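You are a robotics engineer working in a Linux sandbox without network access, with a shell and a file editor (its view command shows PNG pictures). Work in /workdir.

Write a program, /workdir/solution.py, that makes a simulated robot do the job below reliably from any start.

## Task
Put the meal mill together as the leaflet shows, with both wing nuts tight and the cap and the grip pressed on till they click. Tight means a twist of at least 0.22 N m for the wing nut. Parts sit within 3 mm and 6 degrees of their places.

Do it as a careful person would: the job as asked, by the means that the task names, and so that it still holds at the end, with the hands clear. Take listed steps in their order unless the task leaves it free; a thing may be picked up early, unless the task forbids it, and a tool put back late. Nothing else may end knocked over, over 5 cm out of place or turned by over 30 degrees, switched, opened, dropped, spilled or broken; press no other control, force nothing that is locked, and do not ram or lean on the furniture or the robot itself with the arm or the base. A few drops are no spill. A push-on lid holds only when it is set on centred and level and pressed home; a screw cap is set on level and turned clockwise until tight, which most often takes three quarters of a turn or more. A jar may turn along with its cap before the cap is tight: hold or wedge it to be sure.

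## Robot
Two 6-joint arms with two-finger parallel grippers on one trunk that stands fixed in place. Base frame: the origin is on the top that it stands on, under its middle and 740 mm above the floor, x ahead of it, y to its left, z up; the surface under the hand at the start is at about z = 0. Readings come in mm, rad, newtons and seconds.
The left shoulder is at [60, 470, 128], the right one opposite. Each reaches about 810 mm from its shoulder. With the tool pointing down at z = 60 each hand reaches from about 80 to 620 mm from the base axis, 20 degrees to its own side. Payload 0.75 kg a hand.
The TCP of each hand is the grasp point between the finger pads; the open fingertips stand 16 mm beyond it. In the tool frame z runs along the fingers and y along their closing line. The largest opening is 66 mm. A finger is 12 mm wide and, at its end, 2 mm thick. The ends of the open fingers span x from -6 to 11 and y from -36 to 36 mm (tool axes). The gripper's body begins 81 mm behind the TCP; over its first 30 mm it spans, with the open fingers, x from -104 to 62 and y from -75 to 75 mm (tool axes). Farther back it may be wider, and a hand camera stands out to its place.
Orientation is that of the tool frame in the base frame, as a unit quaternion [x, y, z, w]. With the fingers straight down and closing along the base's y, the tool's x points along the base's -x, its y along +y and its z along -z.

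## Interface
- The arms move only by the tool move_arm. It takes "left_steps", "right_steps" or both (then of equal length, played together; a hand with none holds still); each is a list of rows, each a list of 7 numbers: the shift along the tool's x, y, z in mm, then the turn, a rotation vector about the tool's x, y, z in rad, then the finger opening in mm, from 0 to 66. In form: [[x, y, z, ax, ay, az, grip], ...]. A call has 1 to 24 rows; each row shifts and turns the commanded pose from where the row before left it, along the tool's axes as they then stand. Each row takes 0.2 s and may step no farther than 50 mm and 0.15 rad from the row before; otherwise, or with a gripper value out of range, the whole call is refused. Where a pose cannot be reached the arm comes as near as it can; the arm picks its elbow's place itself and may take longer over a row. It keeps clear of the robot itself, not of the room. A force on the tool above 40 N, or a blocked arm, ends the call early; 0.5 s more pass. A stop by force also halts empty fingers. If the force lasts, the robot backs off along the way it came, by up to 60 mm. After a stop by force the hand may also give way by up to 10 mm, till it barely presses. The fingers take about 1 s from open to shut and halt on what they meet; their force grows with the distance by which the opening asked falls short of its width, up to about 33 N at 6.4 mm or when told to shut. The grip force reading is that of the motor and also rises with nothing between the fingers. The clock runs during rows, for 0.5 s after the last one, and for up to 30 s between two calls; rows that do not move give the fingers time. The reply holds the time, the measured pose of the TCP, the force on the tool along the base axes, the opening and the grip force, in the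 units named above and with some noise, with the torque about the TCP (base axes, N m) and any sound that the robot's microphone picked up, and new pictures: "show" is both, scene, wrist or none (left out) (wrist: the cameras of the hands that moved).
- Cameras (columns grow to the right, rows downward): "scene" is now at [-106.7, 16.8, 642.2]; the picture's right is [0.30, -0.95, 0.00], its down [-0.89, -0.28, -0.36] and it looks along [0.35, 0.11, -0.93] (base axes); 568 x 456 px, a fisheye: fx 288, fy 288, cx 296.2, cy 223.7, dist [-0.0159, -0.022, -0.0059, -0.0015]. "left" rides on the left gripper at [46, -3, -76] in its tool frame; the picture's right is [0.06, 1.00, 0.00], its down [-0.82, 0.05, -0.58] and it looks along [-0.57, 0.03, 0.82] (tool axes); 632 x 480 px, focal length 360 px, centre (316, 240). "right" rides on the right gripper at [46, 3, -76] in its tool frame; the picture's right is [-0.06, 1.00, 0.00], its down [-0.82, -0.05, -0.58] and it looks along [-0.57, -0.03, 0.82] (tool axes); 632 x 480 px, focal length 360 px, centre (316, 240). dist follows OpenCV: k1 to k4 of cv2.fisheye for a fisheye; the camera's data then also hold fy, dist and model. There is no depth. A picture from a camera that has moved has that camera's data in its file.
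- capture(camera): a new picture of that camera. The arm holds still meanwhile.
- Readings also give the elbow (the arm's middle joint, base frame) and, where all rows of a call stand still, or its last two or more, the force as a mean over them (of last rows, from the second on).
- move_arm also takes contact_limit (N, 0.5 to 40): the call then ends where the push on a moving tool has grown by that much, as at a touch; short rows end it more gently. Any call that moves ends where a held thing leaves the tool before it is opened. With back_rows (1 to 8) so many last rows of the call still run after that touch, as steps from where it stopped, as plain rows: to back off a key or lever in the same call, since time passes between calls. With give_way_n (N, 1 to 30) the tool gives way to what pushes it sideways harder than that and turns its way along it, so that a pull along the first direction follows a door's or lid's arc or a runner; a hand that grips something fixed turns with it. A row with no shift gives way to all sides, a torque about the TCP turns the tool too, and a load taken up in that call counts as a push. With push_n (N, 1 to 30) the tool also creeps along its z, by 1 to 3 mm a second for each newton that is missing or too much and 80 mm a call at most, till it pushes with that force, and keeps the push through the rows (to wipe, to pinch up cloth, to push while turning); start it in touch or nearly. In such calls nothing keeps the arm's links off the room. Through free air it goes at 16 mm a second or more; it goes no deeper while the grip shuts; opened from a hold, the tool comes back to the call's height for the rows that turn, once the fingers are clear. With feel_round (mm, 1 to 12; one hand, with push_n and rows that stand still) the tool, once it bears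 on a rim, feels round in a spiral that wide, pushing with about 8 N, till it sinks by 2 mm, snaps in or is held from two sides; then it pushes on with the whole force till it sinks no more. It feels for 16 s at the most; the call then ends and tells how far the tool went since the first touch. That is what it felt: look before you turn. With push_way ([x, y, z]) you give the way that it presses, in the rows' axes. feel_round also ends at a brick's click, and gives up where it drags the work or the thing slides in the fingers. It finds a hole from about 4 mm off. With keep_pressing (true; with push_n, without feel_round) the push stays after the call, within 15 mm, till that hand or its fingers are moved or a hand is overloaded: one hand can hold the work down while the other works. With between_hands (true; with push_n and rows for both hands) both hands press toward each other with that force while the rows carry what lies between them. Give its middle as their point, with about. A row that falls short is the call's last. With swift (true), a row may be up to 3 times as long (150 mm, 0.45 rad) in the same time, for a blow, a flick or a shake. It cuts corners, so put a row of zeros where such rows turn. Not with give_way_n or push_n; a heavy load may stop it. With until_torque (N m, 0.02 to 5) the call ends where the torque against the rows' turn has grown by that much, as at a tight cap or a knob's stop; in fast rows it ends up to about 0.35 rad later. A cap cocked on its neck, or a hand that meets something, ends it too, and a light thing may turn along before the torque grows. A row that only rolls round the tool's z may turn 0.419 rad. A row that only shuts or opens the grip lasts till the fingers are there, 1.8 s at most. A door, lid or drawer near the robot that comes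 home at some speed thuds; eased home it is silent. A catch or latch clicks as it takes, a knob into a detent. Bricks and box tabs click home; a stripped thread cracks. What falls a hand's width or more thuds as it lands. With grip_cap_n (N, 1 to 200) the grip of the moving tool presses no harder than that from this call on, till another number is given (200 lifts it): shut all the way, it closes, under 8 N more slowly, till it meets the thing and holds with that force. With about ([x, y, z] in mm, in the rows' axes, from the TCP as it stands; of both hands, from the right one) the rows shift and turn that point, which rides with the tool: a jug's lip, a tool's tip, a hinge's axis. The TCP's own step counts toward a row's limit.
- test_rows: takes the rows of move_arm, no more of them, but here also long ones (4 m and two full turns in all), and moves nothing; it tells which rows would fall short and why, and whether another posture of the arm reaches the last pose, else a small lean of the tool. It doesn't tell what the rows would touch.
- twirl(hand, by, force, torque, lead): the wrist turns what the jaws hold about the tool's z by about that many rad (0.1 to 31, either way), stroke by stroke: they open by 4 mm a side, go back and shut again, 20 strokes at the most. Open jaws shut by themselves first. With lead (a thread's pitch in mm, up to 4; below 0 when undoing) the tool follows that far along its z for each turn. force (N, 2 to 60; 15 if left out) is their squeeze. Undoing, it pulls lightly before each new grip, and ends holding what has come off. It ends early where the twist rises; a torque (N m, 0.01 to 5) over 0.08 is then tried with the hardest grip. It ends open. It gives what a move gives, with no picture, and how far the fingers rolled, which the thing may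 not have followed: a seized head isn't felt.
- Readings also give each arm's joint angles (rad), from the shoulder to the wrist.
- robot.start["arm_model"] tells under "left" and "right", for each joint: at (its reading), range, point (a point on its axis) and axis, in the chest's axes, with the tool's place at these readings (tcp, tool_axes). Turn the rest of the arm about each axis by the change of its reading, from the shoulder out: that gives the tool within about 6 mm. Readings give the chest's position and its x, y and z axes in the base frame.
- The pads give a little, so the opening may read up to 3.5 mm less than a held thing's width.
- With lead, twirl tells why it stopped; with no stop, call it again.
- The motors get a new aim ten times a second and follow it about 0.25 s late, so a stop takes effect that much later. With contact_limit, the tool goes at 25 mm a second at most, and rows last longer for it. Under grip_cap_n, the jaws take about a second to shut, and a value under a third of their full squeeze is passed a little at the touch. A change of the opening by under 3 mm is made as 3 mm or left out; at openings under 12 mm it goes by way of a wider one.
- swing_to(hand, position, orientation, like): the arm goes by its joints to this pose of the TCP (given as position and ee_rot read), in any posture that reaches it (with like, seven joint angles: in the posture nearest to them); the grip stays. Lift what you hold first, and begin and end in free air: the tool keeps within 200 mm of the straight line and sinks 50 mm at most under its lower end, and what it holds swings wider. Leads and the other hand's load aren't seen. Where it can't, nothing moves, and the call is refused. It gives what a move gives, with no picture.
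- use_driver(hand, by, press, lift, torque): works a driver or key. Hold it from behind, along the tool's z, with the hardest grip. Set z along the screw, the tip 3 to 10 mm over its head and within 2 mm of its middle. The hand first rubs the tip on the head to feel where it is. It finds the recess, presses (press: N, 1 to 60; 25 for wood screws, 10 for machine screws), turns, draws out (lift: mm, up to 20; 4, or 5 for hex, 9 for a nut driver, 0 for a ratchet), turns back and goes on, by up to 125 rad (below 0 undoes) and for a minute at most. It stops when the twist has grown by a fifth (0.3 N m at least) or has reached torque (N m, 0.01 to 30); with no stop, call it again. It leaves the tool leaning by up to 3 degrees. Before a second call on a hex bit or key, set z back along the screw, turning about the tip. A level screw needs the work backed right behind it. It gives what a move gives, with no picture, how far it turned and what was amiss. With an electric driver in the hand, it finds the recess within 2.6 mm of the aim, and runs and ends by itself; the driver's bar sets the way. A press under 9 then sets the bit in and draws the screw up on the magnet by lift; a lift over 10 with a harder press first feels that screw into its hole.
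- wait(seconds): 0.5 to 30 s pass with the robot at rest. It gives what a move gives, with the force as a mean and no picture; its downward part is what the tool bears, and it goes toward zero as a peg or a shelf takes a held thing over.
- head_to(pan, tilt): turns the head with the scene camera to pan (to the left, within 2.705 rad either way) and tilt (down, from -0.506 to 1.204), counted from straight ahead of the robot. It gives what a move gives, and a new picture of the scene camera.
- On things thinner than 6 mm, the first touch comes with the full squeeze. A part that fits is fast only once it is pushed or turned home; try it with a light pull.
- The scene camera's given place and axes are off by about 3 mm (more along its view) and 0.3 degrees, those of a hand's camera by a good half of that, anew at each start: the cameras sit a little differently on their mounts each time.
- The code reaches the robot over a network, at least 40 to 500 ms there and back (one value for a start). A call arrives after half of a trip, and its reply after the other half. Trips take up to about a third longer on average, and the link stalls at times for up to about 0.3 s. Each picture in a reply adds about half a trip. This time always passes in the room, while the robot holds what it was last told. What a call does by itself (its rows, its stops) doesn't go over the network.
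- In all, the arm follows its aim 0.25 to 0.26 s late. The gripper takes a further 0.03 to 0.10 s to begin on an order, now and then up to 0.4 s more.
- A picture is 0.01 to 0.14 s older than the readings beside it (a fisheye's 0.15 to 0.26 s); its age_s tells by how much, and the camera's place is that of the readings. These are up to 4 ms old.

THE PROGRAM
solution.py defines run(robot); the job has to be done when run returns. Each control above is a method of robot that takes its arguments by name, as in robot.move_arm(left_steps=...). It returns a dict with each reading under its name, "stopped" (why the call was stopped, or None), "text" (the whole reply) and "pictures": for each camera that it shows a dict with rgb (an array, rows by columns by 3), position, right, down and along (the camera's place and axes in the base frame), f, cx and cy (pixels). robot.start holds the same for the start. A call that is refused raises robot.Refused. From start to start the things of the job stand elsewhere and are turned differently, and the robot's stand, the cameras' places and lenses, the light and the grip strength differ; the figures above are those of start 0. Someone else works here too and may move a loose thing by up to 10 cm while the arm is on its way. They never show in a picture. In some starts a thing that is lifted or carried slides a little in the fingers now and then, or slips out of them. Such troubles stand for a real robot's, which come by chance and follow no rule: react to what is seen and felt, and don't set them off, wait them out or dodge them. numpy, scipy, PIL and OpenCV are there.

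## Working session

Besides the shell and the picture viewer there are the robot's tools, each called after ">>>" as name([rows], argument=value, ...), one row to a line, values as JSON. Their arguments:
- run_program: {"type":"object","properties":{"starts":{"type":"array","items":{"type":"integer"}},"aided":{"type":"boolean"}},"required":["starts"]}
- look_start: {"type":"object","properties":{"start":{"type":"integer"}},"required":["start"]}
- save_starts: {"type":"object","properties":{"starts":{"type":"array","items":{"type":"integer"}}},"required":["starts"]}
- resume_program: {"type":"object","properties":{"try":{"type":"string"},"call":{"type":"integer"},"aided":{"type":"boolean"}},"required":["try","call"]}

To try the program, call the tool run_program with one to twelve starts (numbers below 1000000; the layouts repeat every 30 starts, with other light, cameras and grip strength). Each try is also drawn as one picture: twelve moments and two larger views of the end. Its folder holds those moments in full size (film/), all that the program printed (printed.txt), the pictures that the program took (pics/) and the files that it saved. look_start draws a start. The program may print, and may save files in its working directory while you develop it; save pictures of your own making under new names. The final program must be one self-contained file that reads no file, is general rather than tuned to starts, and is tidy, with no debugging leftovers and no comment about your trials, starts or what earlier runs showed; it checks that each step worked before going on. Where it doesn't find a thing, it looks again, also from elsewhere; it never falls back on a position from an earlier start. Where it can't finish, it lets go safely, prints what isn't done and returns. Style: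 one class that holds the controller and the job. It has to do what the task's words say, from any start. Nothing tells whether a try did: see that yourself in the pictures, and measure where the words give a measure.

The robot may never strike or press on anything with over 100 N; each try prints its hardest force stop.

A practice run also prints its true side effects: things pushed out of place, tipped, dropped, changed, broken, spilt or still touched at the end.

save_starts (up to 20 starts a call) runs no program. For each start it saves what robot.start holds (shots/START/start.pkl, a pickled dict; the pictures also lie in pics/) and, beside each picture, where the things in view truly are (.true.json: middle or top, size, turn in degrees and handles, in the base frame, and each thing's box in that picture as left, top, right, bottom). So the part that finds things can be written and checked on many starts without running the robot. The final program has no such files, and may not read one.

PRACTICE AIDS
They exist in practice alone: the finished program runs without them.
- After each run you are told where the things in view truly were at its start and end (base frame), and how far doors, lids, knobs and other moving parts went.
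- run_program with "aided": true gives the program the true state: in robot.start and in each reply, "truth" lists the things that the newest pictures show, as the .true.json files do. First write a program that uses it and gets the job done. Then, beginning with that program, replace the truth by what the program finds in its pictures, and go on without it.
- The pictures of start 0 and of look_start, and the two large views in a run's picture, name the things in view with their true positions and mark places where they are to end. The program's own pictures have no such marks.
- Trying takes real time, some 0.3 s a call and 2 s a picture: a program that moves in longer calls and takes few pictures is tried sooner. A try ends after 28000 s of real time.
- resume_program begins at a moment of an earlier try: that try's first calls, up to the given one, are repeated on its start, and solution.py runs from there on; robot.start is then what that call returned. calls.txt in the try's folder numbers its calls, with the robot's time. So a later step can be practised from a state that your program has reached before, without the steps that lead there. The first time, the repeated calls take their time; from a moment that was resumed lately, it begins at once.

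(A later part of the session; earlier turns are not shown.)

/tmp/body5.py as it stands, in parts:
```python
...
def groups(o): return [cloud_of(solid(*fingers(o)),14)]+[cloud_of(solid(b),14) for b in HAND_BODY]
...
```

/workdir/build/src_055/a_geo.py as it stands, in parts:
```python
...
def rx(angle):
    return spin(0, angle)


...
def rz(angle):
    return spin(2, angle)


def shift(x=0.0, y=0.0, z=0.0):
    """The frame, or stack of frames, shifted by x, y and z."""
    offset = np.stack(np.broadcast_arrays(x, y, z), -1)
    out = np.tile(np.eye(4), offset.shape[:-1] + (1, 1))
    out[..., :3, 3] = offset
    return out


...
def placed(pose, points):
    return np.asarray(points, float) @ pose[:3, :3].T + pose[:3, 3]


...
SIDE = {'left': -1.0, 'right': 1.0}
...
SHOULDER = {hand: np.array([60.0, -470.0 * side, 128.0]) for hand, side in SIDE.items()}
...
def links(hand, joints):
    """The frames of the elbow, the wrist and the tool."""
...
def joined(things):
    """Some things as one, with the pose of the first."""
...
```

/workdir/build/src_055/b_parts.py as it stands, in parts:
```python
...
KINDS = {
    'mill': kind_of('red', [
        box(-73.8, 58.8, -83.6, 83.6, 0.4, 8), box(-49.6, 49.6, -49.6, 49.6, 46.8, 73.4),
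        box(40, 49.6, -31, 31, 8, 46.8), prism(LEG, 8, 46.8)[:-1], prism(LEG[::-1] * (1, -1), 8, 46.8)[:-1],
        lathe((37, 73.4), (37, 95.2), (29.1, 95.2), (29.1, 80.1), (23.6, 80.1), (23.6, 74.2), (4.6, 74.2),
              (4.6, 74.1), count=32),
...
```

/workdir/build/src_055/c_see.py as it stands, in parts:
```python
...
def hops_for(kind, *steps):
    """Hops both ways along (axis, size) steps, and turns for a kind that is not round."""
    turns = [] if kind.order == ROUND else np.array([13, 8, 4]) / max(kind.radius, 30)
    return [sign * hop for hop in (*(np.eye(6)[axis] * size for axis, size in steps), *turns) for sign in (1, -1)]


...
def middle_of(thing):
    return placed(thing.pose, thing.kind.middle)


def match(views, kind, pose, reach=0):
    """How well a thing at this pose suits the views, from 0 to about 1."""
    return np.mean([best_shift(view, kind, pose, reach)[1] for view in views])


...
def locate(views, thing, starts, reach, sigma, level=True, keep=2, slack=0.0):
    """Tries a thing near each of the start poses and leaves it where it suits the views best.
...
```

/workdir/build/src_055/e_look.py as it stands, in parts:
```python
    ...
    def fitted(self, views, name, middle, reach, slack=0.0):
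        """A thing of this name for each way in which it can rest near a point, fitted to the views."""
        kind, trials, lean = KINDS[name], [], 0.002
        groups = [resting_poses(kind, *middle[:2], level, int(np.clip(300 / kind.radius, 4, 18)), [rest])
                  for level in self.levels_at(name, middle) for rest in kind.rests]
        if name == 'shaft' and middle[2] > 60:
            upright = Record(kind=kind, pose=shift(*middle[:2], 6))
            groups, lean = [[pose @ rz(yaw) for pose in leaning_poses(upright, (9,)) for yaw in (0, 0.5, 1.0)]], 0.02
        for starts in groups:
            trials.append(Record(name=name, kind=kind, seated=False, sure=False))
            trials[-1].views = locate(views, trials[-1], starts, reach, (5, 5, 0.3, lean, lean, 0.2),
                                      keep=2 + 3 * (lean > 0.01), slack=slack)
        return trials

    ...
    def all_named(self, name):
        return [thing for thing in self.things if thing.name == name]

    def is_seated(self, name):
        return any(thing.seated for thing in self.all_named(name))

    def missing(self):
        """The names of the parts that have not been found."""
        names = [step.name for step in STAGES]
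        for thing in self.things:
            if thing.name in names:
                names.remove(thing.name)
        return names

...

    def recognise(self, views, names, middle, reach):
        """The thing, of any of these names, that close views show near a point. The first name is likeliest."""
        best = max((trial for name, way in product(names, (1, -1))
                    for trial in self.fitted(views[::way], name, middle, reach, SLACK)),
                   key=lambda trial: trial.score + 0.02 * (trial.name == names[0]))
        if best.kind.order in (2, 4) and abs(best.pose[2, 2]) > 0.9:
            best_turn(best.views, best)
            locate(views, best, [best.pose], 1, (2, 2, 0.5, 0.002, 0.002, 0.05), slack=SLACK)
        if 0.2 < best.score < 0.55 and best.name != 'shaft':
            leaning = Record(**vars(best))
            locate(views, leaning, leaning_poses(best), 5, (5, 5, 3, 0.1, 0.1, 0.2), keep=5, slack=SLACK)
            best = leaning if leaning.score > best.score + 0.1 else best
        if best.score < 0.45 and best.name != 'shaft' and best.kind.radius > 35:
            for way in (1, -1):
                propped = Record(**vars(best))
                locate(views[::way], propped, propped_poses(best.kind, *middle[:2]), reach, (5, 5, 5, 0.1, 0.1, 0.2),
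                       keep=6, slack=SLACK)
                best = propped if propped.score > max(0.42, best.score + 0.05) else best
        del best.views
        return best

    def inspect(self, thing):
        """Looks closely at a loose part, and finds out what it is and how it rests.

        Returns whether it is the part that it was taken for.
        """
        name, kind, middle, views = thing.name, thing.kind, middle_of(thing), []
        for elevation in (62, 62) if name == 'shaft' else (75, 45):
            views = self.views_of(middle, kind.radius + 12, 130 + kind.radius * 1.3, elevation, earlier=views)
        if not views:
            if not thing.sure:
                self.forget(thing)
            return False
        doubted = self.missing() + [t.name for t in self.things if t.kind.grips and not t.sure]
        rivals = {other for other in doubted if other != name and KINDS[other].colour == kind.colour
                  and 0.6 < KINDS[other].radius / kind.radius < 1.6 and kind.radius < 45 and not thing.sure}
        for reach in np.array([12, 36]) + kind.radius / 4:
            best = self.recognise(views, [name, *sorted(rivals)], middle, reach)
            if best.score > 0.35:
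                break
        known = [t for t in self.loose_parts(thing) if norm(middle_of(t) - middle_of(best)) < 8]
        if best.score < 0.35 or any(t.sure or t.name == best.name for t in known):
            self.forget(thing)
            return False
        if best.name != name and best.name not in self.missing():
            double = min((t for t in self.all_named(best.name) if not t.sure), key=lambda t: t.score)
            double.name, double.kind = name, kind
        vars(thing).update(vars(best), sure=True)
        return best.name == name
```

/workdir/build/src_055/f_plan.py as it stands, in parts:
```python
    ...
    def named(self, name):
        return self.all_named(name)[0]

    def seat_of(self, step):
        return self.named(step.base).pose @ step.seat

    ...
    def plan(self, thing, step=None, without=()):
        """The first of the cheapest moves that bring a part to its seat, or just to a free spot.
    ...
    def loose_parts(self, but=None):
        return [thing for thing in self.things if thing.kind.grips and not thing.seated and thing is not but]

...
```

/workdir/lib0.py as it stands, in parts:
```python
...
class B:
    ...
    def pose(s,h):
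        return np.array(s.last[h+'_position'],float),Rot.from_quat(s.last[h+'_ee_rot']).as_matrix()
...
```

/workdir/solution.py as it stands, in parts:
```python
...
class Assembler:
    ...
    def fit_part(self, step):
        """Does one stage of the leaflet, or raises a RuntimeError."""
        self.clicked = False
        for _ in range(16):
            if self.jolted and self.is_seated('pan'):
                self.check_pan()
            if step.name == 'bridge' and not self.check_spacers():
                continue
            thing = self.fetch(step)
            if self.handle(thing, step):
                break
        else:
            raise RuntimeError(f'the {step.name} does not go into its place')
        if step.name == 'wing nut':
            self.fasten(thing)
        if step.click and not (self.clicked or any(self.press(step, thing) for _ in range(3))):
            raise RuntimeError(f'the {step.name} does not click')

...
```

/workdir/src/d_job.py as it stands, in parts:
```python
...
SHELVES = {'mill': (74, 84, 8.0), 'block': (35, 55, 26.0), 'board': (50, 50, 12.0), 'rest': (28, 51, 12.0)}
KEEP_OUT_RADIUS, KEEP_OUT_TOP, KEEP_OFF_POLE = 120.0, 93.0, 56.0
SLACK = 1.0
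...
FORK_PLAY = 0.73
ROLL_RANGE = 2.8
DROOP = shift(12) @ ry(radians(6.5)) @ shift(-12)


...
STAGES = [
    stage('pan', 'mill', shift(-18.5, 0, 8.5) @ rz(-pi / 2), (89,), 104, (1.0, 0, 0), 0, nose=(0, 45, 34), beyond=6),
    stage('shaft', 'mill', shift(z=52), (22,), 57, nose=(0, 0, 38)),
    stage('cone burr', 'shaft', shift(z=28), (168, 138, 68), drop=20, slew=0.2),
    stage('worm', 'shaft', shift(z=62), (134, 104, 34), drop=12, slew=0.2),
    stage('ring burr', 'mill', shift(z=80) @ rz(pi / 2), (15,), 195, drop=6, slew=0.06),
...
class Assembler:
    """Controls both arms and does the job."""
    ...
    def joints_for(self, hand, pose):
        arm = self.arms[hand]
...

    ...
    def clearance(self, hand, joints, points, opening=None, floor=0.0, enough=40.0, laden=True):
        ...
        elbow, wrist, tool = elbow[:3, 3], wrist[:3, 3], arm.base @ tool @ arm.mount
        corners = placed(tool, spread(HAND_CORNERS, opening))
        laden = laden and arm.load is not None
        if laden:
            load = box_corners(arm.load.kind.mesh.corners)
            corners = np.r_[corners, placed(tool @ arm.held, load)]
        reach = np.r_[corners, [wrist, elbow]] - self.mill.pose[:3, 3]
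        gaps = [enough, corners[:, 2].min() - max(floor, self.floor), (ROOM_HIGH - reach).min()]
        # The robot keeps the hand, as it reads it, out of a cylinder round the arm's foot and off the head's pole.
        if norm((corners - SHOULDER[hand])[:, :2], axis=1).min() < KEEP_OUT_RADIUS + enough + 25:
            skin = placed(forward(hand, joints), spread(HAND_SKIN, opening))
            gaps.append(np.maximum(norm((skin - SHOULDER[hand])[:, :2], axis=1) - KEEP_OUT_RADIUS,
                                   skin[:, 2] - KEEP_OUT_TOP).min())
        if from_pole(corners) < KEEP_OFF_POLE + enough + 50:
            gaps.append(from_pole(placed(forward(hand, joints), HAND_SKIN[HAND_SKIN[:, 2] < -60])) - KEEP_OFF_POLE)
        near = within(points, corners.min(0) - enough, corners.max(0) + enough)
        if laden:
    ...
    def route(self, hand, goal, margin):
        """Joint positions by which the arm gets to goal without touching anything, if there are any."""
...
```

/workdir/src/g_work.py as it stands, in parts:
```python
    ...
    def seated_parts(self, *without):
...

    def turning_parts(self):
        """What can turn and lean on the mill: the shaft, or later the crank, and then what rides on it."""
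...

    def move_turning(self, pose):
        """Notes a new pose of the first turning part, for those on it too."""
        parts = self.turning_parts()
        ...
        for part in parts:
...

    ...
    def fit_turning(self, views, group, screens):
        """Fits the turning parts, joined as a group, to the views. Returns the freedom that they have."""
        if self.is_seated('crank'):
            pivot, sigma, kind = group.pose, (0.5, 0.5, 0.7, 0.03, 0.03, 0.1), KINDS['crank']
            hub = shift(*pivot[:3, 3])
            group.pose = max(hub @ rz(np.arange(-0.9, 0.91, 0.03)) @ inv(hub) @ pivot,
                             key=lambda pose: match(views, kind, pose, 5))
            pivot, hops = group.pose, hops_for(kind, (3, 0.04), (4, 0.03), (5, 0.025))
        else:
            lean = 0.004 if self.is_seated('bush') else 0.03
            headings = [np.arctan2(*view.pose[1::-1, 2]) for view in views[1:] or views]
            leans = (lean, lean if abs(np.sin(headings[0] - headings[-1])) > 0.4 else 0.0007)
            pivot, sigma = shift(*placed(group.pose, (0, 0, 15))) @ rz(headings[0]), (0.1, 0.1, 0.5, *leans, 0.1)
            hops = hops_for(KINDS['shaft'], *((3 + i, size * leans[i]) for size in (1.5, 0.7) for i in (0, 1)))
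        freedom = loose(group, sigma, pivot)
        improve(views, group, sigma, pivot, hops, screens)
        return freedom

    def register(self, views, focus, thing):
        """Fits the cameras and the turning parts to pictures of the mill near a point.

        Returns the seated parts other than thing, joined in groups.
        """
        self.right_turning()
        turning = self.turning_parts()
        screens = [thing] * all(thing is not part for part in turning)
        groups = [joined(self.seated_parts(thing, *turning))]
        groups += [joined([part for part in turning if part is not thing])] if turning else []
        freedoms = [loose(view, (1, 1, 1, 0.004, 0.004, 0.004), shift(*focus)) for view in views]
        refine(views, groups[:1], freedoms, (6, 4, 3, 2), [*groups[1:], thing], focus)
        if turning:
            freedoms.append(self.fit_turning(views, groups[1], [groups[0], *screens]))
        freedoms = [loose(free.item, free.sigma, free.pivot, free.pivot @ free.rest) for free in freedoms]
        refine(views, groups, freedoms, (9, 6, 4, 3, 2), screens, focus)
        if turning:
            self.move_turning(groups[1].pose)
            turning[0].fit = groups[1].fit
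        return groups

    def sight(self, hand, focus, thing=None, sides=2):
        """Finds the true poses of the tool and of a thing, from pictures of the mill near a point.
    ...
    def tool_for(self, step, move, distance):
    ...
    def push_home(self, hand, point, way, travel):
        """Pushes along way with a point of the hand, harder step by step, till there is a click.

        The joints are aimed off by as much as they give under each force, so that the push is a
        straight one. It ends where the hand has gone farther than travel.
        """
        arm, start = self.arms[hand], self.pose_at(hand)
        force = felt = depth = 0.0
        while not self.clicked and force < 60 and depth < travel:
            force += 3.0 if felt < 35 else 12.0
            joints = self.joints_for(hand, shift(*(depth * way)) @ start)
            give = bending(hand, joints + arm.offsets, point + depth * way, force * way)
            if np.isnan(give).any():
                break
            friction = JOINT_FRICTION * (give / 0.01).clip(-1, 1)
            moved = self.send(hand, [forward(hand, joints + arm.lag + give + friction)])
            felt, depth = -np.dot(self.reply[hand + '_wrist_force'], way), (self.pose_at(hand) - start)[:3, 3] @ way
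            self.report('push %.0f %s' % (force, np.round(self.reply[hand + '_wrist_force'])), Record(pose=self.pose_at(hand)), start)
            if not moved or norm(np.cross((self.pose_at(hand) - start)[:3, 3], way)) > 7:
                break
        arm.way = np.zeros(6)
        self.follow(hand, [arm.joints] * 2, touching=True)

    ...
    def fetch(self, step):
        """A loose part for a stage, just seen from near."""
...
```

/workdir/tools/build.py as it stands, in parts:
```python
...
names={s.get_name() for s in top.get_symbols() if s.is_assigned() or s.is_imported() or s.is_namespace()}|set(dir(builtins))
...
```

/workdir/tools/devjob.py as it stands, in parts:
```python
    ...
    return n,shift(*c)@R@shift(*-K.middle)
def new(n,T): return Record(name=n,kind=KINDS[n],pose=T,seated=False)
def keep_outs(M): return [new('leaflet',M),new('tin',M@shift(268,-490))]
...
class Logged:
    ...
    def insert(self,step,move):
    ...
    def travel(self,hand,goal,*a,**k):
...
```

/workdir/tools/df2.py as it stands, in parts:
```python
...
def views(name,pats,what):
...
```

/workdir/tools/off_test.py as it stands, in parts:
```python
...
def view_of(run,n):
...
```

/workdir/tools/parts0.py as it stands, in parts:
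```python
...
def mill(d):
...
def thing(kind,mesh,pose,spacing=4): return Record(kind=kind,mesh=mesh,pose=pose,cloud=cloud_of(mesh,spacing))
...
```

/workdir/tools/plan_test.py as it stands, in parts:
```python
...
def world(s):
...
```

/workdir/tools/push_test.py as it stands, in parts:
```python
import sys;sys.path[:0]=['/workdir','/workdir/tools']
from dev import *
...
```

```bash
cd /workdir; python - <<'EOF'
import sys;sys.path.insert(0,'/workdir/tools');from ed import *
sub('d_job',"KEEP_OUT_RADIUS, KEEP_OUT_TOP, KEEP_OFF_POLE = 120.0, 93.0, 56.0","KEEP_OUT_RADIUS, KEEP_OUT_TOP, KEEP_OFF_POLE, KEEP_OFF_AXIS = 120.0, 93.0, 56.0, 50.0")
sub('d_job',"""        # The robot keeps the hand, as it reads it,""","""        # With the wrist on or behind the axis of the first joint, a tool pose no longer fixes the joints.
        gaps.append((wrist - SHOULDER[hand]) @ rz(SIDE[hand] * joints[0])[:3, 0] - KEEP_OFF_AXIS)
        # The robot keeps the hand, as it reads it,""")
sub('g_work',"""            pivot, sigma, kind = group.pose, (0.5, 0.5, 0.7, 0.03, 0.03, 0.1), KINDS['crank']
            hub = shift(*pivot[:3, 3])
            group.pose = max(hub @ rz(np.arange(-0.9, 0.91, 0.03)) @ inv(hub) @ pivot,
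                             key=lambda pose: match(views, kind, pose, 5))
            pivot, hops = group.pose, hops_for(kind, (3, 0.04), (4, 0.03), (5, 0.025))
""","""            hub, angles = shift(*group.pose[:3, 3]), np.arange(-0.9, 0.91, 0.03)
            turns = hub @ rz(angles) @ inv(hub)
            scores = [sum(match(views, part.kind, turn @ part.pose, 5) for part in self.turning_parts())
                      for turn in turns]
            # Views that hardly show the crank or its grip leave it turned as it was.
            group.pose = pivot = turns[(np.maximum(scores, 0.12) - 0.03 * abs(angles)).argmax()] @ group.pose
            sigma, hops = (0.5, 0.5, 0.7, 0.03, 0.03, 0.1), hops_for(KINDS['crank'], (3, 0.04), (4, 0.03), (5, 0.025))
""")
sub('g_work',"straight one. It ends where the hand has gone farther than travel.","straight one. It ends where the hand has gone farther than travel and the work's springing allow.")
sub('g_work',"force < 60 and depth < travel:","force < 60 and depth < travel + CRANK_SPRING * min(felt, 25):")
sub('d_job',"ROLL_RANGE = 2.8\n","ROLL_RANGE = 2.8\nCRANK_SPRING = 0.6\n")
sub('e_look',"""    def recognise(self, views, names, middle, reach):
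        \"\"\"The thing, of any of these names, that close views show near a point. The first name is likeliest.\"\"\"
        best = max((trial for name, way in product(names, (1, -1))
                    for trial in self.fitted(views[::way], name, middle, reach, SLACK)),
                   key=lambda trial: trial.score + 0.02 * (trial.name == names[0]))
""","""    def rivals(self, thing):
        \"\"\"The names that a part could have, each with the margin by which it has to suit the part better.

        To take a name from another part, the margin has to exceed that by which the other one won it.
        \"\"\"
        margins, kind = {thing.name: 0.0}, thing.kind
        claims = [(name, 0.0) for name in self.missing()] + [(t.name, t.margin) for t in self.loose_parts(thing)]
        for name, margin in claims if kind.radius < 45 and not thing.sure else ():
            if KINDS[name].colour == kind.colour and 0.6 < KINDS[name].radius / kind.radius < 1.6:
                margins[name] = min(margins.get(name, np.inf), margin + 0.02)
        return margins

    def recognise(self, views, margins, middle, reach):
        \"\"\"The thing that close views show near a point, out of some names with their margins.\"\"\"
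        trials = [trial for name, way in product(margins, (1, -1))
                  for trial in self.fitted(views[::way], name, middle, reach, SLACK)]
        best = max(trials, key=lambda trial: trial.score - margins[trial.name])
        best.margin = max(0.0, best.score - max((t.score for t in trials if t.name != best.name), default=0.0))
""")
sub('e_look',"""        doubted = self.missing() + [t.name for t in self.things if t.kind.grips and not t.sure]
        rivals = {other for other in doubted if other != name and KINDS[other].colour == kind.colour
                  and 0.6 < KINDS[other].radius / kind.radius < 1.6 and kind.radius < 45 and not thing.sure}
""","")
sub('e_look',"self.recognise(views, [name, *sorted(rivals)], middle, reach)","self.recognise(views, self.rivals(thing), middle, reach)")
sub('e_look',"""            double = min((t for t in self.all_named(best.name) if not t.sure), key=lambda t: t.score)
            double.name, double.kind = name, kind
        vars(thing).update(vars(best), sure=True)
""","""            double = min((t for t in self.all_named(best.name) if not t.seated), key=lambda t: (t.margin, t.score))
            vars(double).update(name=name, kind=kind, sure=False, margin=0.0)
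        vars(thing).update(vars(best), sure=True, margin=thing.margin if thing.sure else best.margin)
""")
sub('e_look',"seated=False, sure=False))","seated=False, sure=False, margin=0.0))")
EOF
sed -i 's/def new(n,T): return Record(name=n,kind=KINDS\[n\],pose=T,seated=False)/def new(n,T): return Record(name=n,kind=KINDS[n],pose=T,seated=False,sure=False,margin=0.0,score=0.5)/' tools/devjob.py
python tools/build.py | grep -v lathe; grep -n "Record(name" src/*.py; cat tools/plan_test.py | head -40; sed -n 1,30p src/a_geo.py
```

```text
unused globals ['run']
no such attribute set() never used {'__init__', 'run'}
lines 2654 long []
src/d_job.py:29:    return Record(name=name, base=base, seat=seat, gates=gates, entry=entry or gates[0] + 24, way=np.array(way),
src/e_look.py:80:                mill = Record(name='mill', kind=kind, seated=True)
src/e_look.py:94:            thing = Record(name=name, kind=KINDS[name], seated=False)
src/e_look.py:234:            trials.append(Record(name=name, kind=kind, seated=False, sure=False, margin=0.0))
src/e_look.py:252:            leads.append(Record(name=name, thing=thing, views=views, doubt=doubt,
src/e_look.py:254:        return max(leads, key=lambda lead: lead.score, default=Record(name=name, score=0.0))
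src/e_look.py:309:            self.things.append(Record(name='rest', kind=KINDS['rest'], seated=False, pose=shift(z=-12) @ thing.pose))
from devjob import *
class Fake:
    def __init__(s,r): s.start=r;s.n=0
    def test_rows(s,**k): s.n+=1;return {'text':''}
def pitch_of(g): return round(np.degrees(np.arctan2(-g.pose[2,0],-g.pose[2,2])))
def world(s):
    MM=pickle.load(open('/workdir/mills.pkl','rb'));r=pickle.load(open(f'/workdir/shots/{s}/start.pkl','rb'));a=Assembler(Fake(r))
    for arm in a.arms.values(): arm.joints=arm.rest
    a.floor=0.0;a.mill=Record(name='mill',kind=KINDS['mill'],pose=MM[s],seated=True);a.things=[a.mill,new('tin',MM[s]@shift(268,-490))]
    a.things+=from_truth(truth_things(s));return a
def clear(a,t,out,depth=0):
    m=a.plan(t)
    if m is None:
        b=a.blocker(t,None)
        if b is None or depth>1: out.append('STUCK-'+t.name);return False
        if not clear(a,b,out,depth+1): return False
        return clear(a,t,out,depth+1)
    t.pose=m.goal;out.append('[%s]'%t.name);return True
if __name__=='__main__':
  for s in map(int,sys.argv[1:]):
    a=world(s);out=[];t00=time.time()
    for t in a.misplaced(): clear(a,t,out)
    for st in STAGES:
        l=[t for t in a.things if t.name==st.name and not t.seated]
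        if not l: out.append(st.name+':absent');continue
        t=max(l,key=lambda t:t.pose[1,3]*np.sign(st.seat[1,3]));t0=time.time();txt=st.name[:4]+':'
        for k in range(7):
            m=a.plan(t,st)
            if m is None:
                b=a.blocker(t,st)
                if b is not None and clear(a,b,out): continue
                txt+='NONE';t.pose=a.seat_of(st);break
            txt+='%s%d'%(m.hand[0],pitch_of(m.grip))+('d%d'%m.drop if m.drop>2 else '')+('' if m.final else '>')
            t.pose=a.seat_of(st)@m.goal if m.final else m.goal
            if m.final: break
        if st.name=='shaft': t.pose=a.seat_of(st)@rz(-pi/2)
        t.seated=True
        if os.environ.get('V') or 'NONE' in txt or '>' in txt or time.time()-t0>3: out.append(txt+('(%.0fs)'%(time.time()-t0) if time.time()-t0>3 else ''))
    print(s,a.mill.pose[:2,3].round(),' '.join(out),'%.0fs'%(time.time()-t00),'tests',a.robot.n,flush=True)
"""Puts the meal mill together with two arms, by sight and by touch.

Lengths are in mm and angles in rad. A pose is a 4x4 frame in the robot's base frame.
The parts are known as meshes, which are fitted to the edges in the pictures. The arms
are calibrated on the mill's body, so all planning is done in true poses.
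"""
from collections import Counter
from contextlib import suppress
from itertools import islice, product
from types import SimpleNamespace as Record

import cv2
import numpy as np
from numpy import pi, radians
from numpy.linalg import inv, norm
from scipy.ndimage import percentile_filter
from scipy.optimize import least_squares
from scipy.sparse.csgraph import dijkstra
from scipy.spatial import ConvexHull, cKDTree
from scipy.spatial.transform import Rotation

# ---------------------------------------------------------------------------- frames


def spin(axis, angle):
    """The frame, or stack of frames, turned about axis 0, 1 or 2."""
    angle = np.asarray(angle, float)
    out = np.tile(np.eye(4), angle.shape + (1, 1))
    a, b = (axis + 1) % 3, (axis + 2) % 3
    out[..., a, a] = out[..., b, b] = np.cos(angle)
```

```bash
cd /workdir; cat > tools/off3_test.py <<'EOF'
from off_test import *
a.things=[a.mill]
P={}
for ns,xy,true in (((623,626),(167,289),'spacer'),((630,633),(242,-512),'cap')):
    V=[view_of('055_start231',n) for n in ns];mid=np.array([*xy,10.])
    for v in V:
        t=new(true,shift(*xy,0));locate([v],t,[t.pose],35,(9,9,0.3,.002,.002,.1))
        v.pose=shift(*(mid-middle_of(t)))@v.pose
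    P[np.sign(xy[1])]=V
a.views_of=lambda middle,*r,**k:P[np.sign(middle[1])]
a.missing=lambda:[]
for names,sure in ((('spacer','cap'),0),(('cap','spacer'),0),(('cap','spacer'),1)):
    s,c=new(names[0],shift(167,289)),new(names[1],shift(242,-512));a.things=[a.mill,s,c]
    if sure: s.sure,s.margin=True,0.04
    t=a.fetch(STAGES[7]);print(names,sure,'->',middle_of(t).round(),[(x.name,x.sure,round(float(x.margin),2)) for x in (s,c)])
    t=a.fetch(STAGES[7]);t.seated=True;t=a.fetch(STAGES[-1]);print('   cap at',middle_of(t).round(),t.pose[2,2].round(2))
# crank angle from a view that shows only the grip
for n in (1193,1208):
  for off in (0,0.2):
    v=view_of('055_start232',n);t=new('grip',shift(345,55,222)@rx(radians(7)))
    locate([v],t,[shift(*(v.pose[:3,2]*d))@t.pose for d in (-20,-10,0,10,20)],45,(15,15,15,.02,.02,.01),level=False,keep=5)
    a.mill.pose=shift(340,170);a.things=[a.mill];x,y,_=t.pose[:3,3];yaw=np.arctan2(y-170,x-340)
    for st in STAGES[:-1]:
        T=a.seat_of(st)@(rz(yaw)@DROOP if st.name=='crank' else np.eye(4));u=new(st.name,T);u.seated=True;a.things.append(u)
    g=a.named('grip');true=middle_of(g);v.pose=shift(*(true-middle_of(t)+(1,1.5,1.5)))@v.pose
    a.move_turning(shift(340,170)@rz(off)@shift(-340,-170)@a.named('crank').pose)
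    a.look=lambda h:v;a.side_views=lambda *r:[]
    p0=v.pose;a.sight('left',true+(0,0,30),g,2);print(n,off,'grip error as the camera sees it',(placed(p0@inv(v.pose),middle_of(g))-true-(1,1.5,1.5)).round(1),'fit %.2f'%g.fit)
EOF
cat > tools/route_test.py <<'EOF'
from plan_test import *
def radial(h,q): return (links(h,q)[1][...,:3,3]-SHOULDER[h])@rz(SIDE[h]*q[0])[:3,0]
for s in map(int,sys.argv[1:]):
    a=world(s);bad=[];least=999;n=0;t0=time.time()
    for st in STAGES:
        l=[t for t in a.things if t.name==st.name and not t.seated]
        if not l: continue
        t=l[0]
        for k in range(3):
            m=a.plan(t,st)
            if m is None: bad.append('NONE '+st.name);break
            h=m.hand;arm=a.arms[h];t.pose=t.pose@m.turn;tool=t.pose@m.grip.pose;arm.order=min(66,m.grip.width+14)
            legs=[(arm.rest,a.joints_for(h,tool@shift(z=-m.grip.run_up)),None)]
            arm.held=inv(m.grip.pose)
            end=shift(z=30*st.way[0])@a.tool_for(st,m,st.entry) if m.final else shift(z=40)@m.goal@m.grip.pose
            legs.append((a.joints_for(h,shift(z=85 if t.name=='shaft' else 35)@tool),a.joints_for(h,end),t))
            for q0,q1,load in legs:
                arm.joints,arm.load=q0,load;r=a.route(h,q1,25) or a.route(h,q1,10);n+=1
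                if not r: bad.append(st.name)
                for p,q in zip(r,r[1:]): least=min(least,*(radial(h,x) for x in np.linspace(p,q,12)))
            arm.joints,arm.load=arm.rest,None
            t.pose=m.goal
            if m.final: break
        t.pose=a.seat_of(st)@(rz(-pi/2) if st.name=='shaft' else np.eye(4));t.seated=True
    print(s,n,'routes; failed',bad,'least radial %.0f'%least,'%.0fs'%(time.time()-t0),flush=True)
EOF
cd tools; (timeout 300 python route_test.py 15 21 22 24 25 > /tmp/rt.txt 2>&1 &); timeout 280 python off3_test.py; timeout 150 python route_test.py 26 27 28; cat /tmp/rt.txt
```

```text
('spacer', 'cap') 0 -> [167. 289.  10.] [('spacer', True, 0.05), ('cap', False, 0.0)]
   cap at [ 242. -512.   10.] 1.0
('cap', 'spacer') 0 -> [167. 289.  10.] [('spacer', True, 0.05), ('cap', True, 0.31)]
   cap at [ 242. -512.   10.] 1.0
('cap', 'spacer') 1 -> [167. 289.  10.] [('spacer', True, 0.05), ('cap', True, 0.31)]
   cap at [ 242. -512.   10.] 1.0
1193 0 grip error as the camera sees it [13.2  0.1 -1.9] fit 0.05
1193 0.2 grip error as the camera sees it [29.9  3.  -1.3] fit 0.05
1208 0 grip error as the camera sees it [ 4.9 -3.4 -0.5] fit 0.20
1208 0.2 grip error as the camera sees it [ 4.7 -3.4 -0.7] fit 0.18
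26 34 routes; failed [] least radial 181 18s
27 36 routes; failed [] least radial 169 18s
28 32 routes; failed ['NONE grip'] least radial 191 19s
15 30 routes; failed ['NONE pan'] least radial 191 13s
21 42 routes; failed [] least radial 184 22s
22 34 routes; failed [] least radial 179 13s
24 34 routes; failed [] least radial 176 16s
```

```bash
cd /workdir; cat > tools/off4_test.py <<'EOF'
from off_test import *
import dev
for n in (1193,1208):
  for off in (0,0.2):
    a.mill.pose=shift(340,170);v=view_of('055_start232',n);t=new('grip',shift(345,55,222)@rx(radians(7)))
    locate([v],t,[shift(*(v.pose[:3,2]*d))@t.pose for d in (-20,-10,0,10,20)],45,(15,15,15,.02,.02,.01),level=False,keep=5)
    a.things=[a.mill];x,y,_=t.pose[:3,3];yaw=np.arctan2(y-170,x-340)
    for st in STAGES[:-1]:
        T=a.seat_of(st)@(rz(yaw)@DROOP if st.name=='crank' else np.eye(4));u=new(st.name,T);u.seated=True;a.things.append(u)
    g=a.named('grip');true=middle_of(g);print('t fit %.2f'%t.fit,middle_of(t),true);v.pose=shift(*(true-middle_of(t)+(1,1.5,1.5)))@v.pose
    a.move_turning(shift(340,170)@rz(off)@shift(-340,-170)@a.named('crank').pose)
    a.look=lambda h:v;a.side_views=lambda *r:[];p0=v.pose
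    def ft(views,group,screens):
        print('  before',middle_of(g)-true,'cam',v.pose[:3,3]-p0[:3,3],'match %.2f'%match(views,g.kind,g.pose,5));c=group.pose
        r=Assembler.fit_turning(a,views,group,screens);print('  after',placed(group.pose@inv(c),middle_of(g))-true,'pivot',placed(r.pivot@inv(c),middle_of(g))-true,group.fit,group.count);return r
    a.fit_turning=ft
    a.sight('left',true+(0,0,30),g,2);print(n,off,'grip error as the camera sees it',(placed(p0@inv(v.pose),middle_of(g))-true-(1,1.5,1.5)).round(1),'fit %.2f'%g.fit)
EOF
cd tools; python off4_test.py
```

```text
t fit 0.89 [338.4  56.8 253.3] [338.8  55.7 253.2]
  before [0. 0. 0.] cam [0. 0. 0.] match 0.70
  after [14.2  0.7 -0.1] pivot [ 0. -0.  0.] 0.17119382 85
1193 0 grip error as the camera sees it [13.2  0.1 -1.9] fit 0.05
t fit 0.89 [338.4  56.8 253.3] [338.8  55.7 253.2]
  before [22.7  2.  -0. ] cam [0. 0. 0.] match 0.01
  after [30.2  3.6 -0.9] pivot [ 2.3  0.  -0. ] 0.22361596 116
1193 0.2 grip error as the camera sees it [29.9  3.  -1.3] fit 0.05
t fit 0.76 [326.   58.1 253.1] [325.8  56.5 253.2]
  before [0. 0. 0.] cam [0. 0. 0.] match 0.78
  after [ 6.5 -0.7 -0.8] pivot [ 0. -0.  0.] 0.15150386 74
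1208 0 grip error as the camera sees it [ 4.9 -3.4 -0.5] fit 0.20
t fit 0.76 [326.   58.1 253.1] [325.8  56.5 253.2]
  before [22.8 -0.6  0. ] cam [0. 0. 0.] match 0.03
  after [ 7.2 -0.5  0.7] pivot [ 2.3 -0.3  0. ] 0.18734996 78
1208 0.2 grip error as the camera sees it [ 4.7 -3.4 -0.7] fit 0.18
```

```bash
cd /workdir; python - <<'EOF'
import sys;sys.path.insert(0,'/workdir/tools');from ed import *
sub('g_work',"""        groups = [joined(self.seated_parts(thing, *turning))]
        groups += [joined([part for part in turning if part is not thing])] if turning else []
""","""        groups = [joined(parts) for parts in (self.seated_parts(thing, *turning), turning) if parts]
""")
sub('g_work',"""        if turning:
            self.move_turning(groups[1].pose)
            turning[0].fit = groups[1].fit
        return groups
""","""        if turning:
            turning[0].fit = groups[1].fit
            if groups[1].fit > 0.3 or not self.is_seated('crank'):
                self.move_turning(groups[1].pose)
            groups[1] = joined([part for part in turning if part is not thing])
        return groups
""")
EOF
cd tools; python off4_test.py; grep -n "groups\b" ../src/g_work.py
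```

```text
t fit 0.89 [338.4  56.8 253.3] [338.8  55.7 253.2]
  before [0. 0. 0.] cam [0. 0. 0.] match 0.70
  after [1.5 0.5 0.3] pivot [ 0. -0.  0.] 0.7425237 96
1193 0 grip error as the camera sees it [ 0.2 -0.4 -0.2] fit 0.89
t fit 0.89 [338.4  56.8 253.3] [338.8  55.7 253.2]
  before [22.7  2.  -0. ] cam [0. 0. 0.] match 0.01
  after [1.4 0.6 0.5] pivot [ 2.3  0.  -0. ] 0.77441424 95
1193 0.2 grip error as the camera sees it [ 0.2 -0.4 -0.2] fit 0.89
t fit 0.76 [326.   58.1 253.1] [325.8  56.5 253.2]
  before [0. 0. 0.] cam [0. 0. 0.] match 0.78
  after [1.6 0.6 0.7] pivot [ 0. -0.  0.] 0.81504065 97
1208 0 grip error as the camera sees it [ 0.4 -0.3 -0.2] fit 0.95
t fit 0.76 [326.   58.1 253.1] [325.8  56.5 253.2]
  before [22.8 -0.6  0. ] cam [0. 0. 0.] match 0.03
  after [1.7 0.5 0.5] pivot [ 2.3 -0.3  0. ] 0.8181599 93
1208 0.2 grip error as the camera sees it [ 0.4 -0.3 -0.2] fit 0.95
89:        Returns the seated parts other than thing, joined in groups.
94:        groups = [joined(parts) for parts in (self.seated_parts(thing, *turning), turning) if parts]
96:        refine(views, groups[:1], freedoms, (6, 4, 3, 2), [*groups[1:], thing], focus)
98:            freedoms.append(self.fit_turning(views, groups[1], [groups[0], *screens]))
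100:        refine(views, groups, freedoms, (9, 6, 4, 3, 2), screens, focus)
102:            turning[0].fit = groups[1].fit
103:            if groups[1].fit > 0.3 or not self.is_seated('crank'):
104:                self.move_turning(groups[1].pose)
105:            groups[1] = joined([part for part in turning if part is not thing])
106:        return groups
121:        groups = self.register(views, focus, thing)
127:            offset = best_offset(views[1:], thing, groups)
130:        improve(views, thing, sigma, free.pivot, hops_for(thing.kind, (0, 2.5), (1, 2.5), (2, 2.5)), groups)
132:        if laden and thing.fit < 0.5 and find_slid(views[::-1], thing, tool @ PINCH, sigma, groups):
136:        refine(views, [*groups, thing], freedoms, (9, 6, 4, 3, 2, 2), focus=focus)
```

```bash
cd /workdir; python - <<'EOF'
import sys;sys.path.insert(0,'/workdir/tools');from ed import *
sub('g_work',"""        for _ in range(16):
            if self.jolted and self.is_seated('pan'):
""","""        for attempt in range(16):
            # A part that fails again and again may have been mistaken for a similar one.
            for other in self.loose_parts() if attempt % 5 == 4 else ():
                other.sure, other.margin = False, 0.0
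            if self.jolted and self.is_seated('pan'):
""")
EOF
python tools/build.py | grep -v lathe; cp build/solution.py solution.py; cp build/solution.py build/solution_057.py; cp -r src build/src_057; diff build/solution_055.py solution.py | grep -c '^[<>]'; python -c "import solution; print('ok')"; cd tools; timeout 200 python off3_test.py 2>&1 | tail -10
```

```text
unused globals ['run']
no such attribute set() never used {'__init__', 'run'}
lines 2658 long []
69
ok
('spacer', 'cap') 0 -> [167. 289.  10.] [('spacer', True, 0.05), ('cap', False, 0.0)]
   cap at [ 242. -512.   10.] 1.0
('cap', 'spacer') 0 -> [167. 289.  10.] [('spacer', True, 0.05), ('cap', True, 0.31)]
   cap at [ 242. -512.   10.] 1.0
('cap', 'spacer') 1 -> [167. 289.  10.] [('spacer', True, 0.05), ('cap', True, 0.31)]
   cap at [ 242. -512.   10.] 1.0
1193 0 grip error as the camera sees it [ 0.2 -0.4 -0.2] fit 0.89
1193 0.2 grip error as the camera sees it [ 0.2 -0.4 -0.2] fit 0.89
1208 0 grip error as the camera sees it [ 0.4 -0.3 -0.2] fit 0.95
1208 0.2 grip error as the camera sees it [ 0.4 -0.3 -0.2] fit 0.95
```

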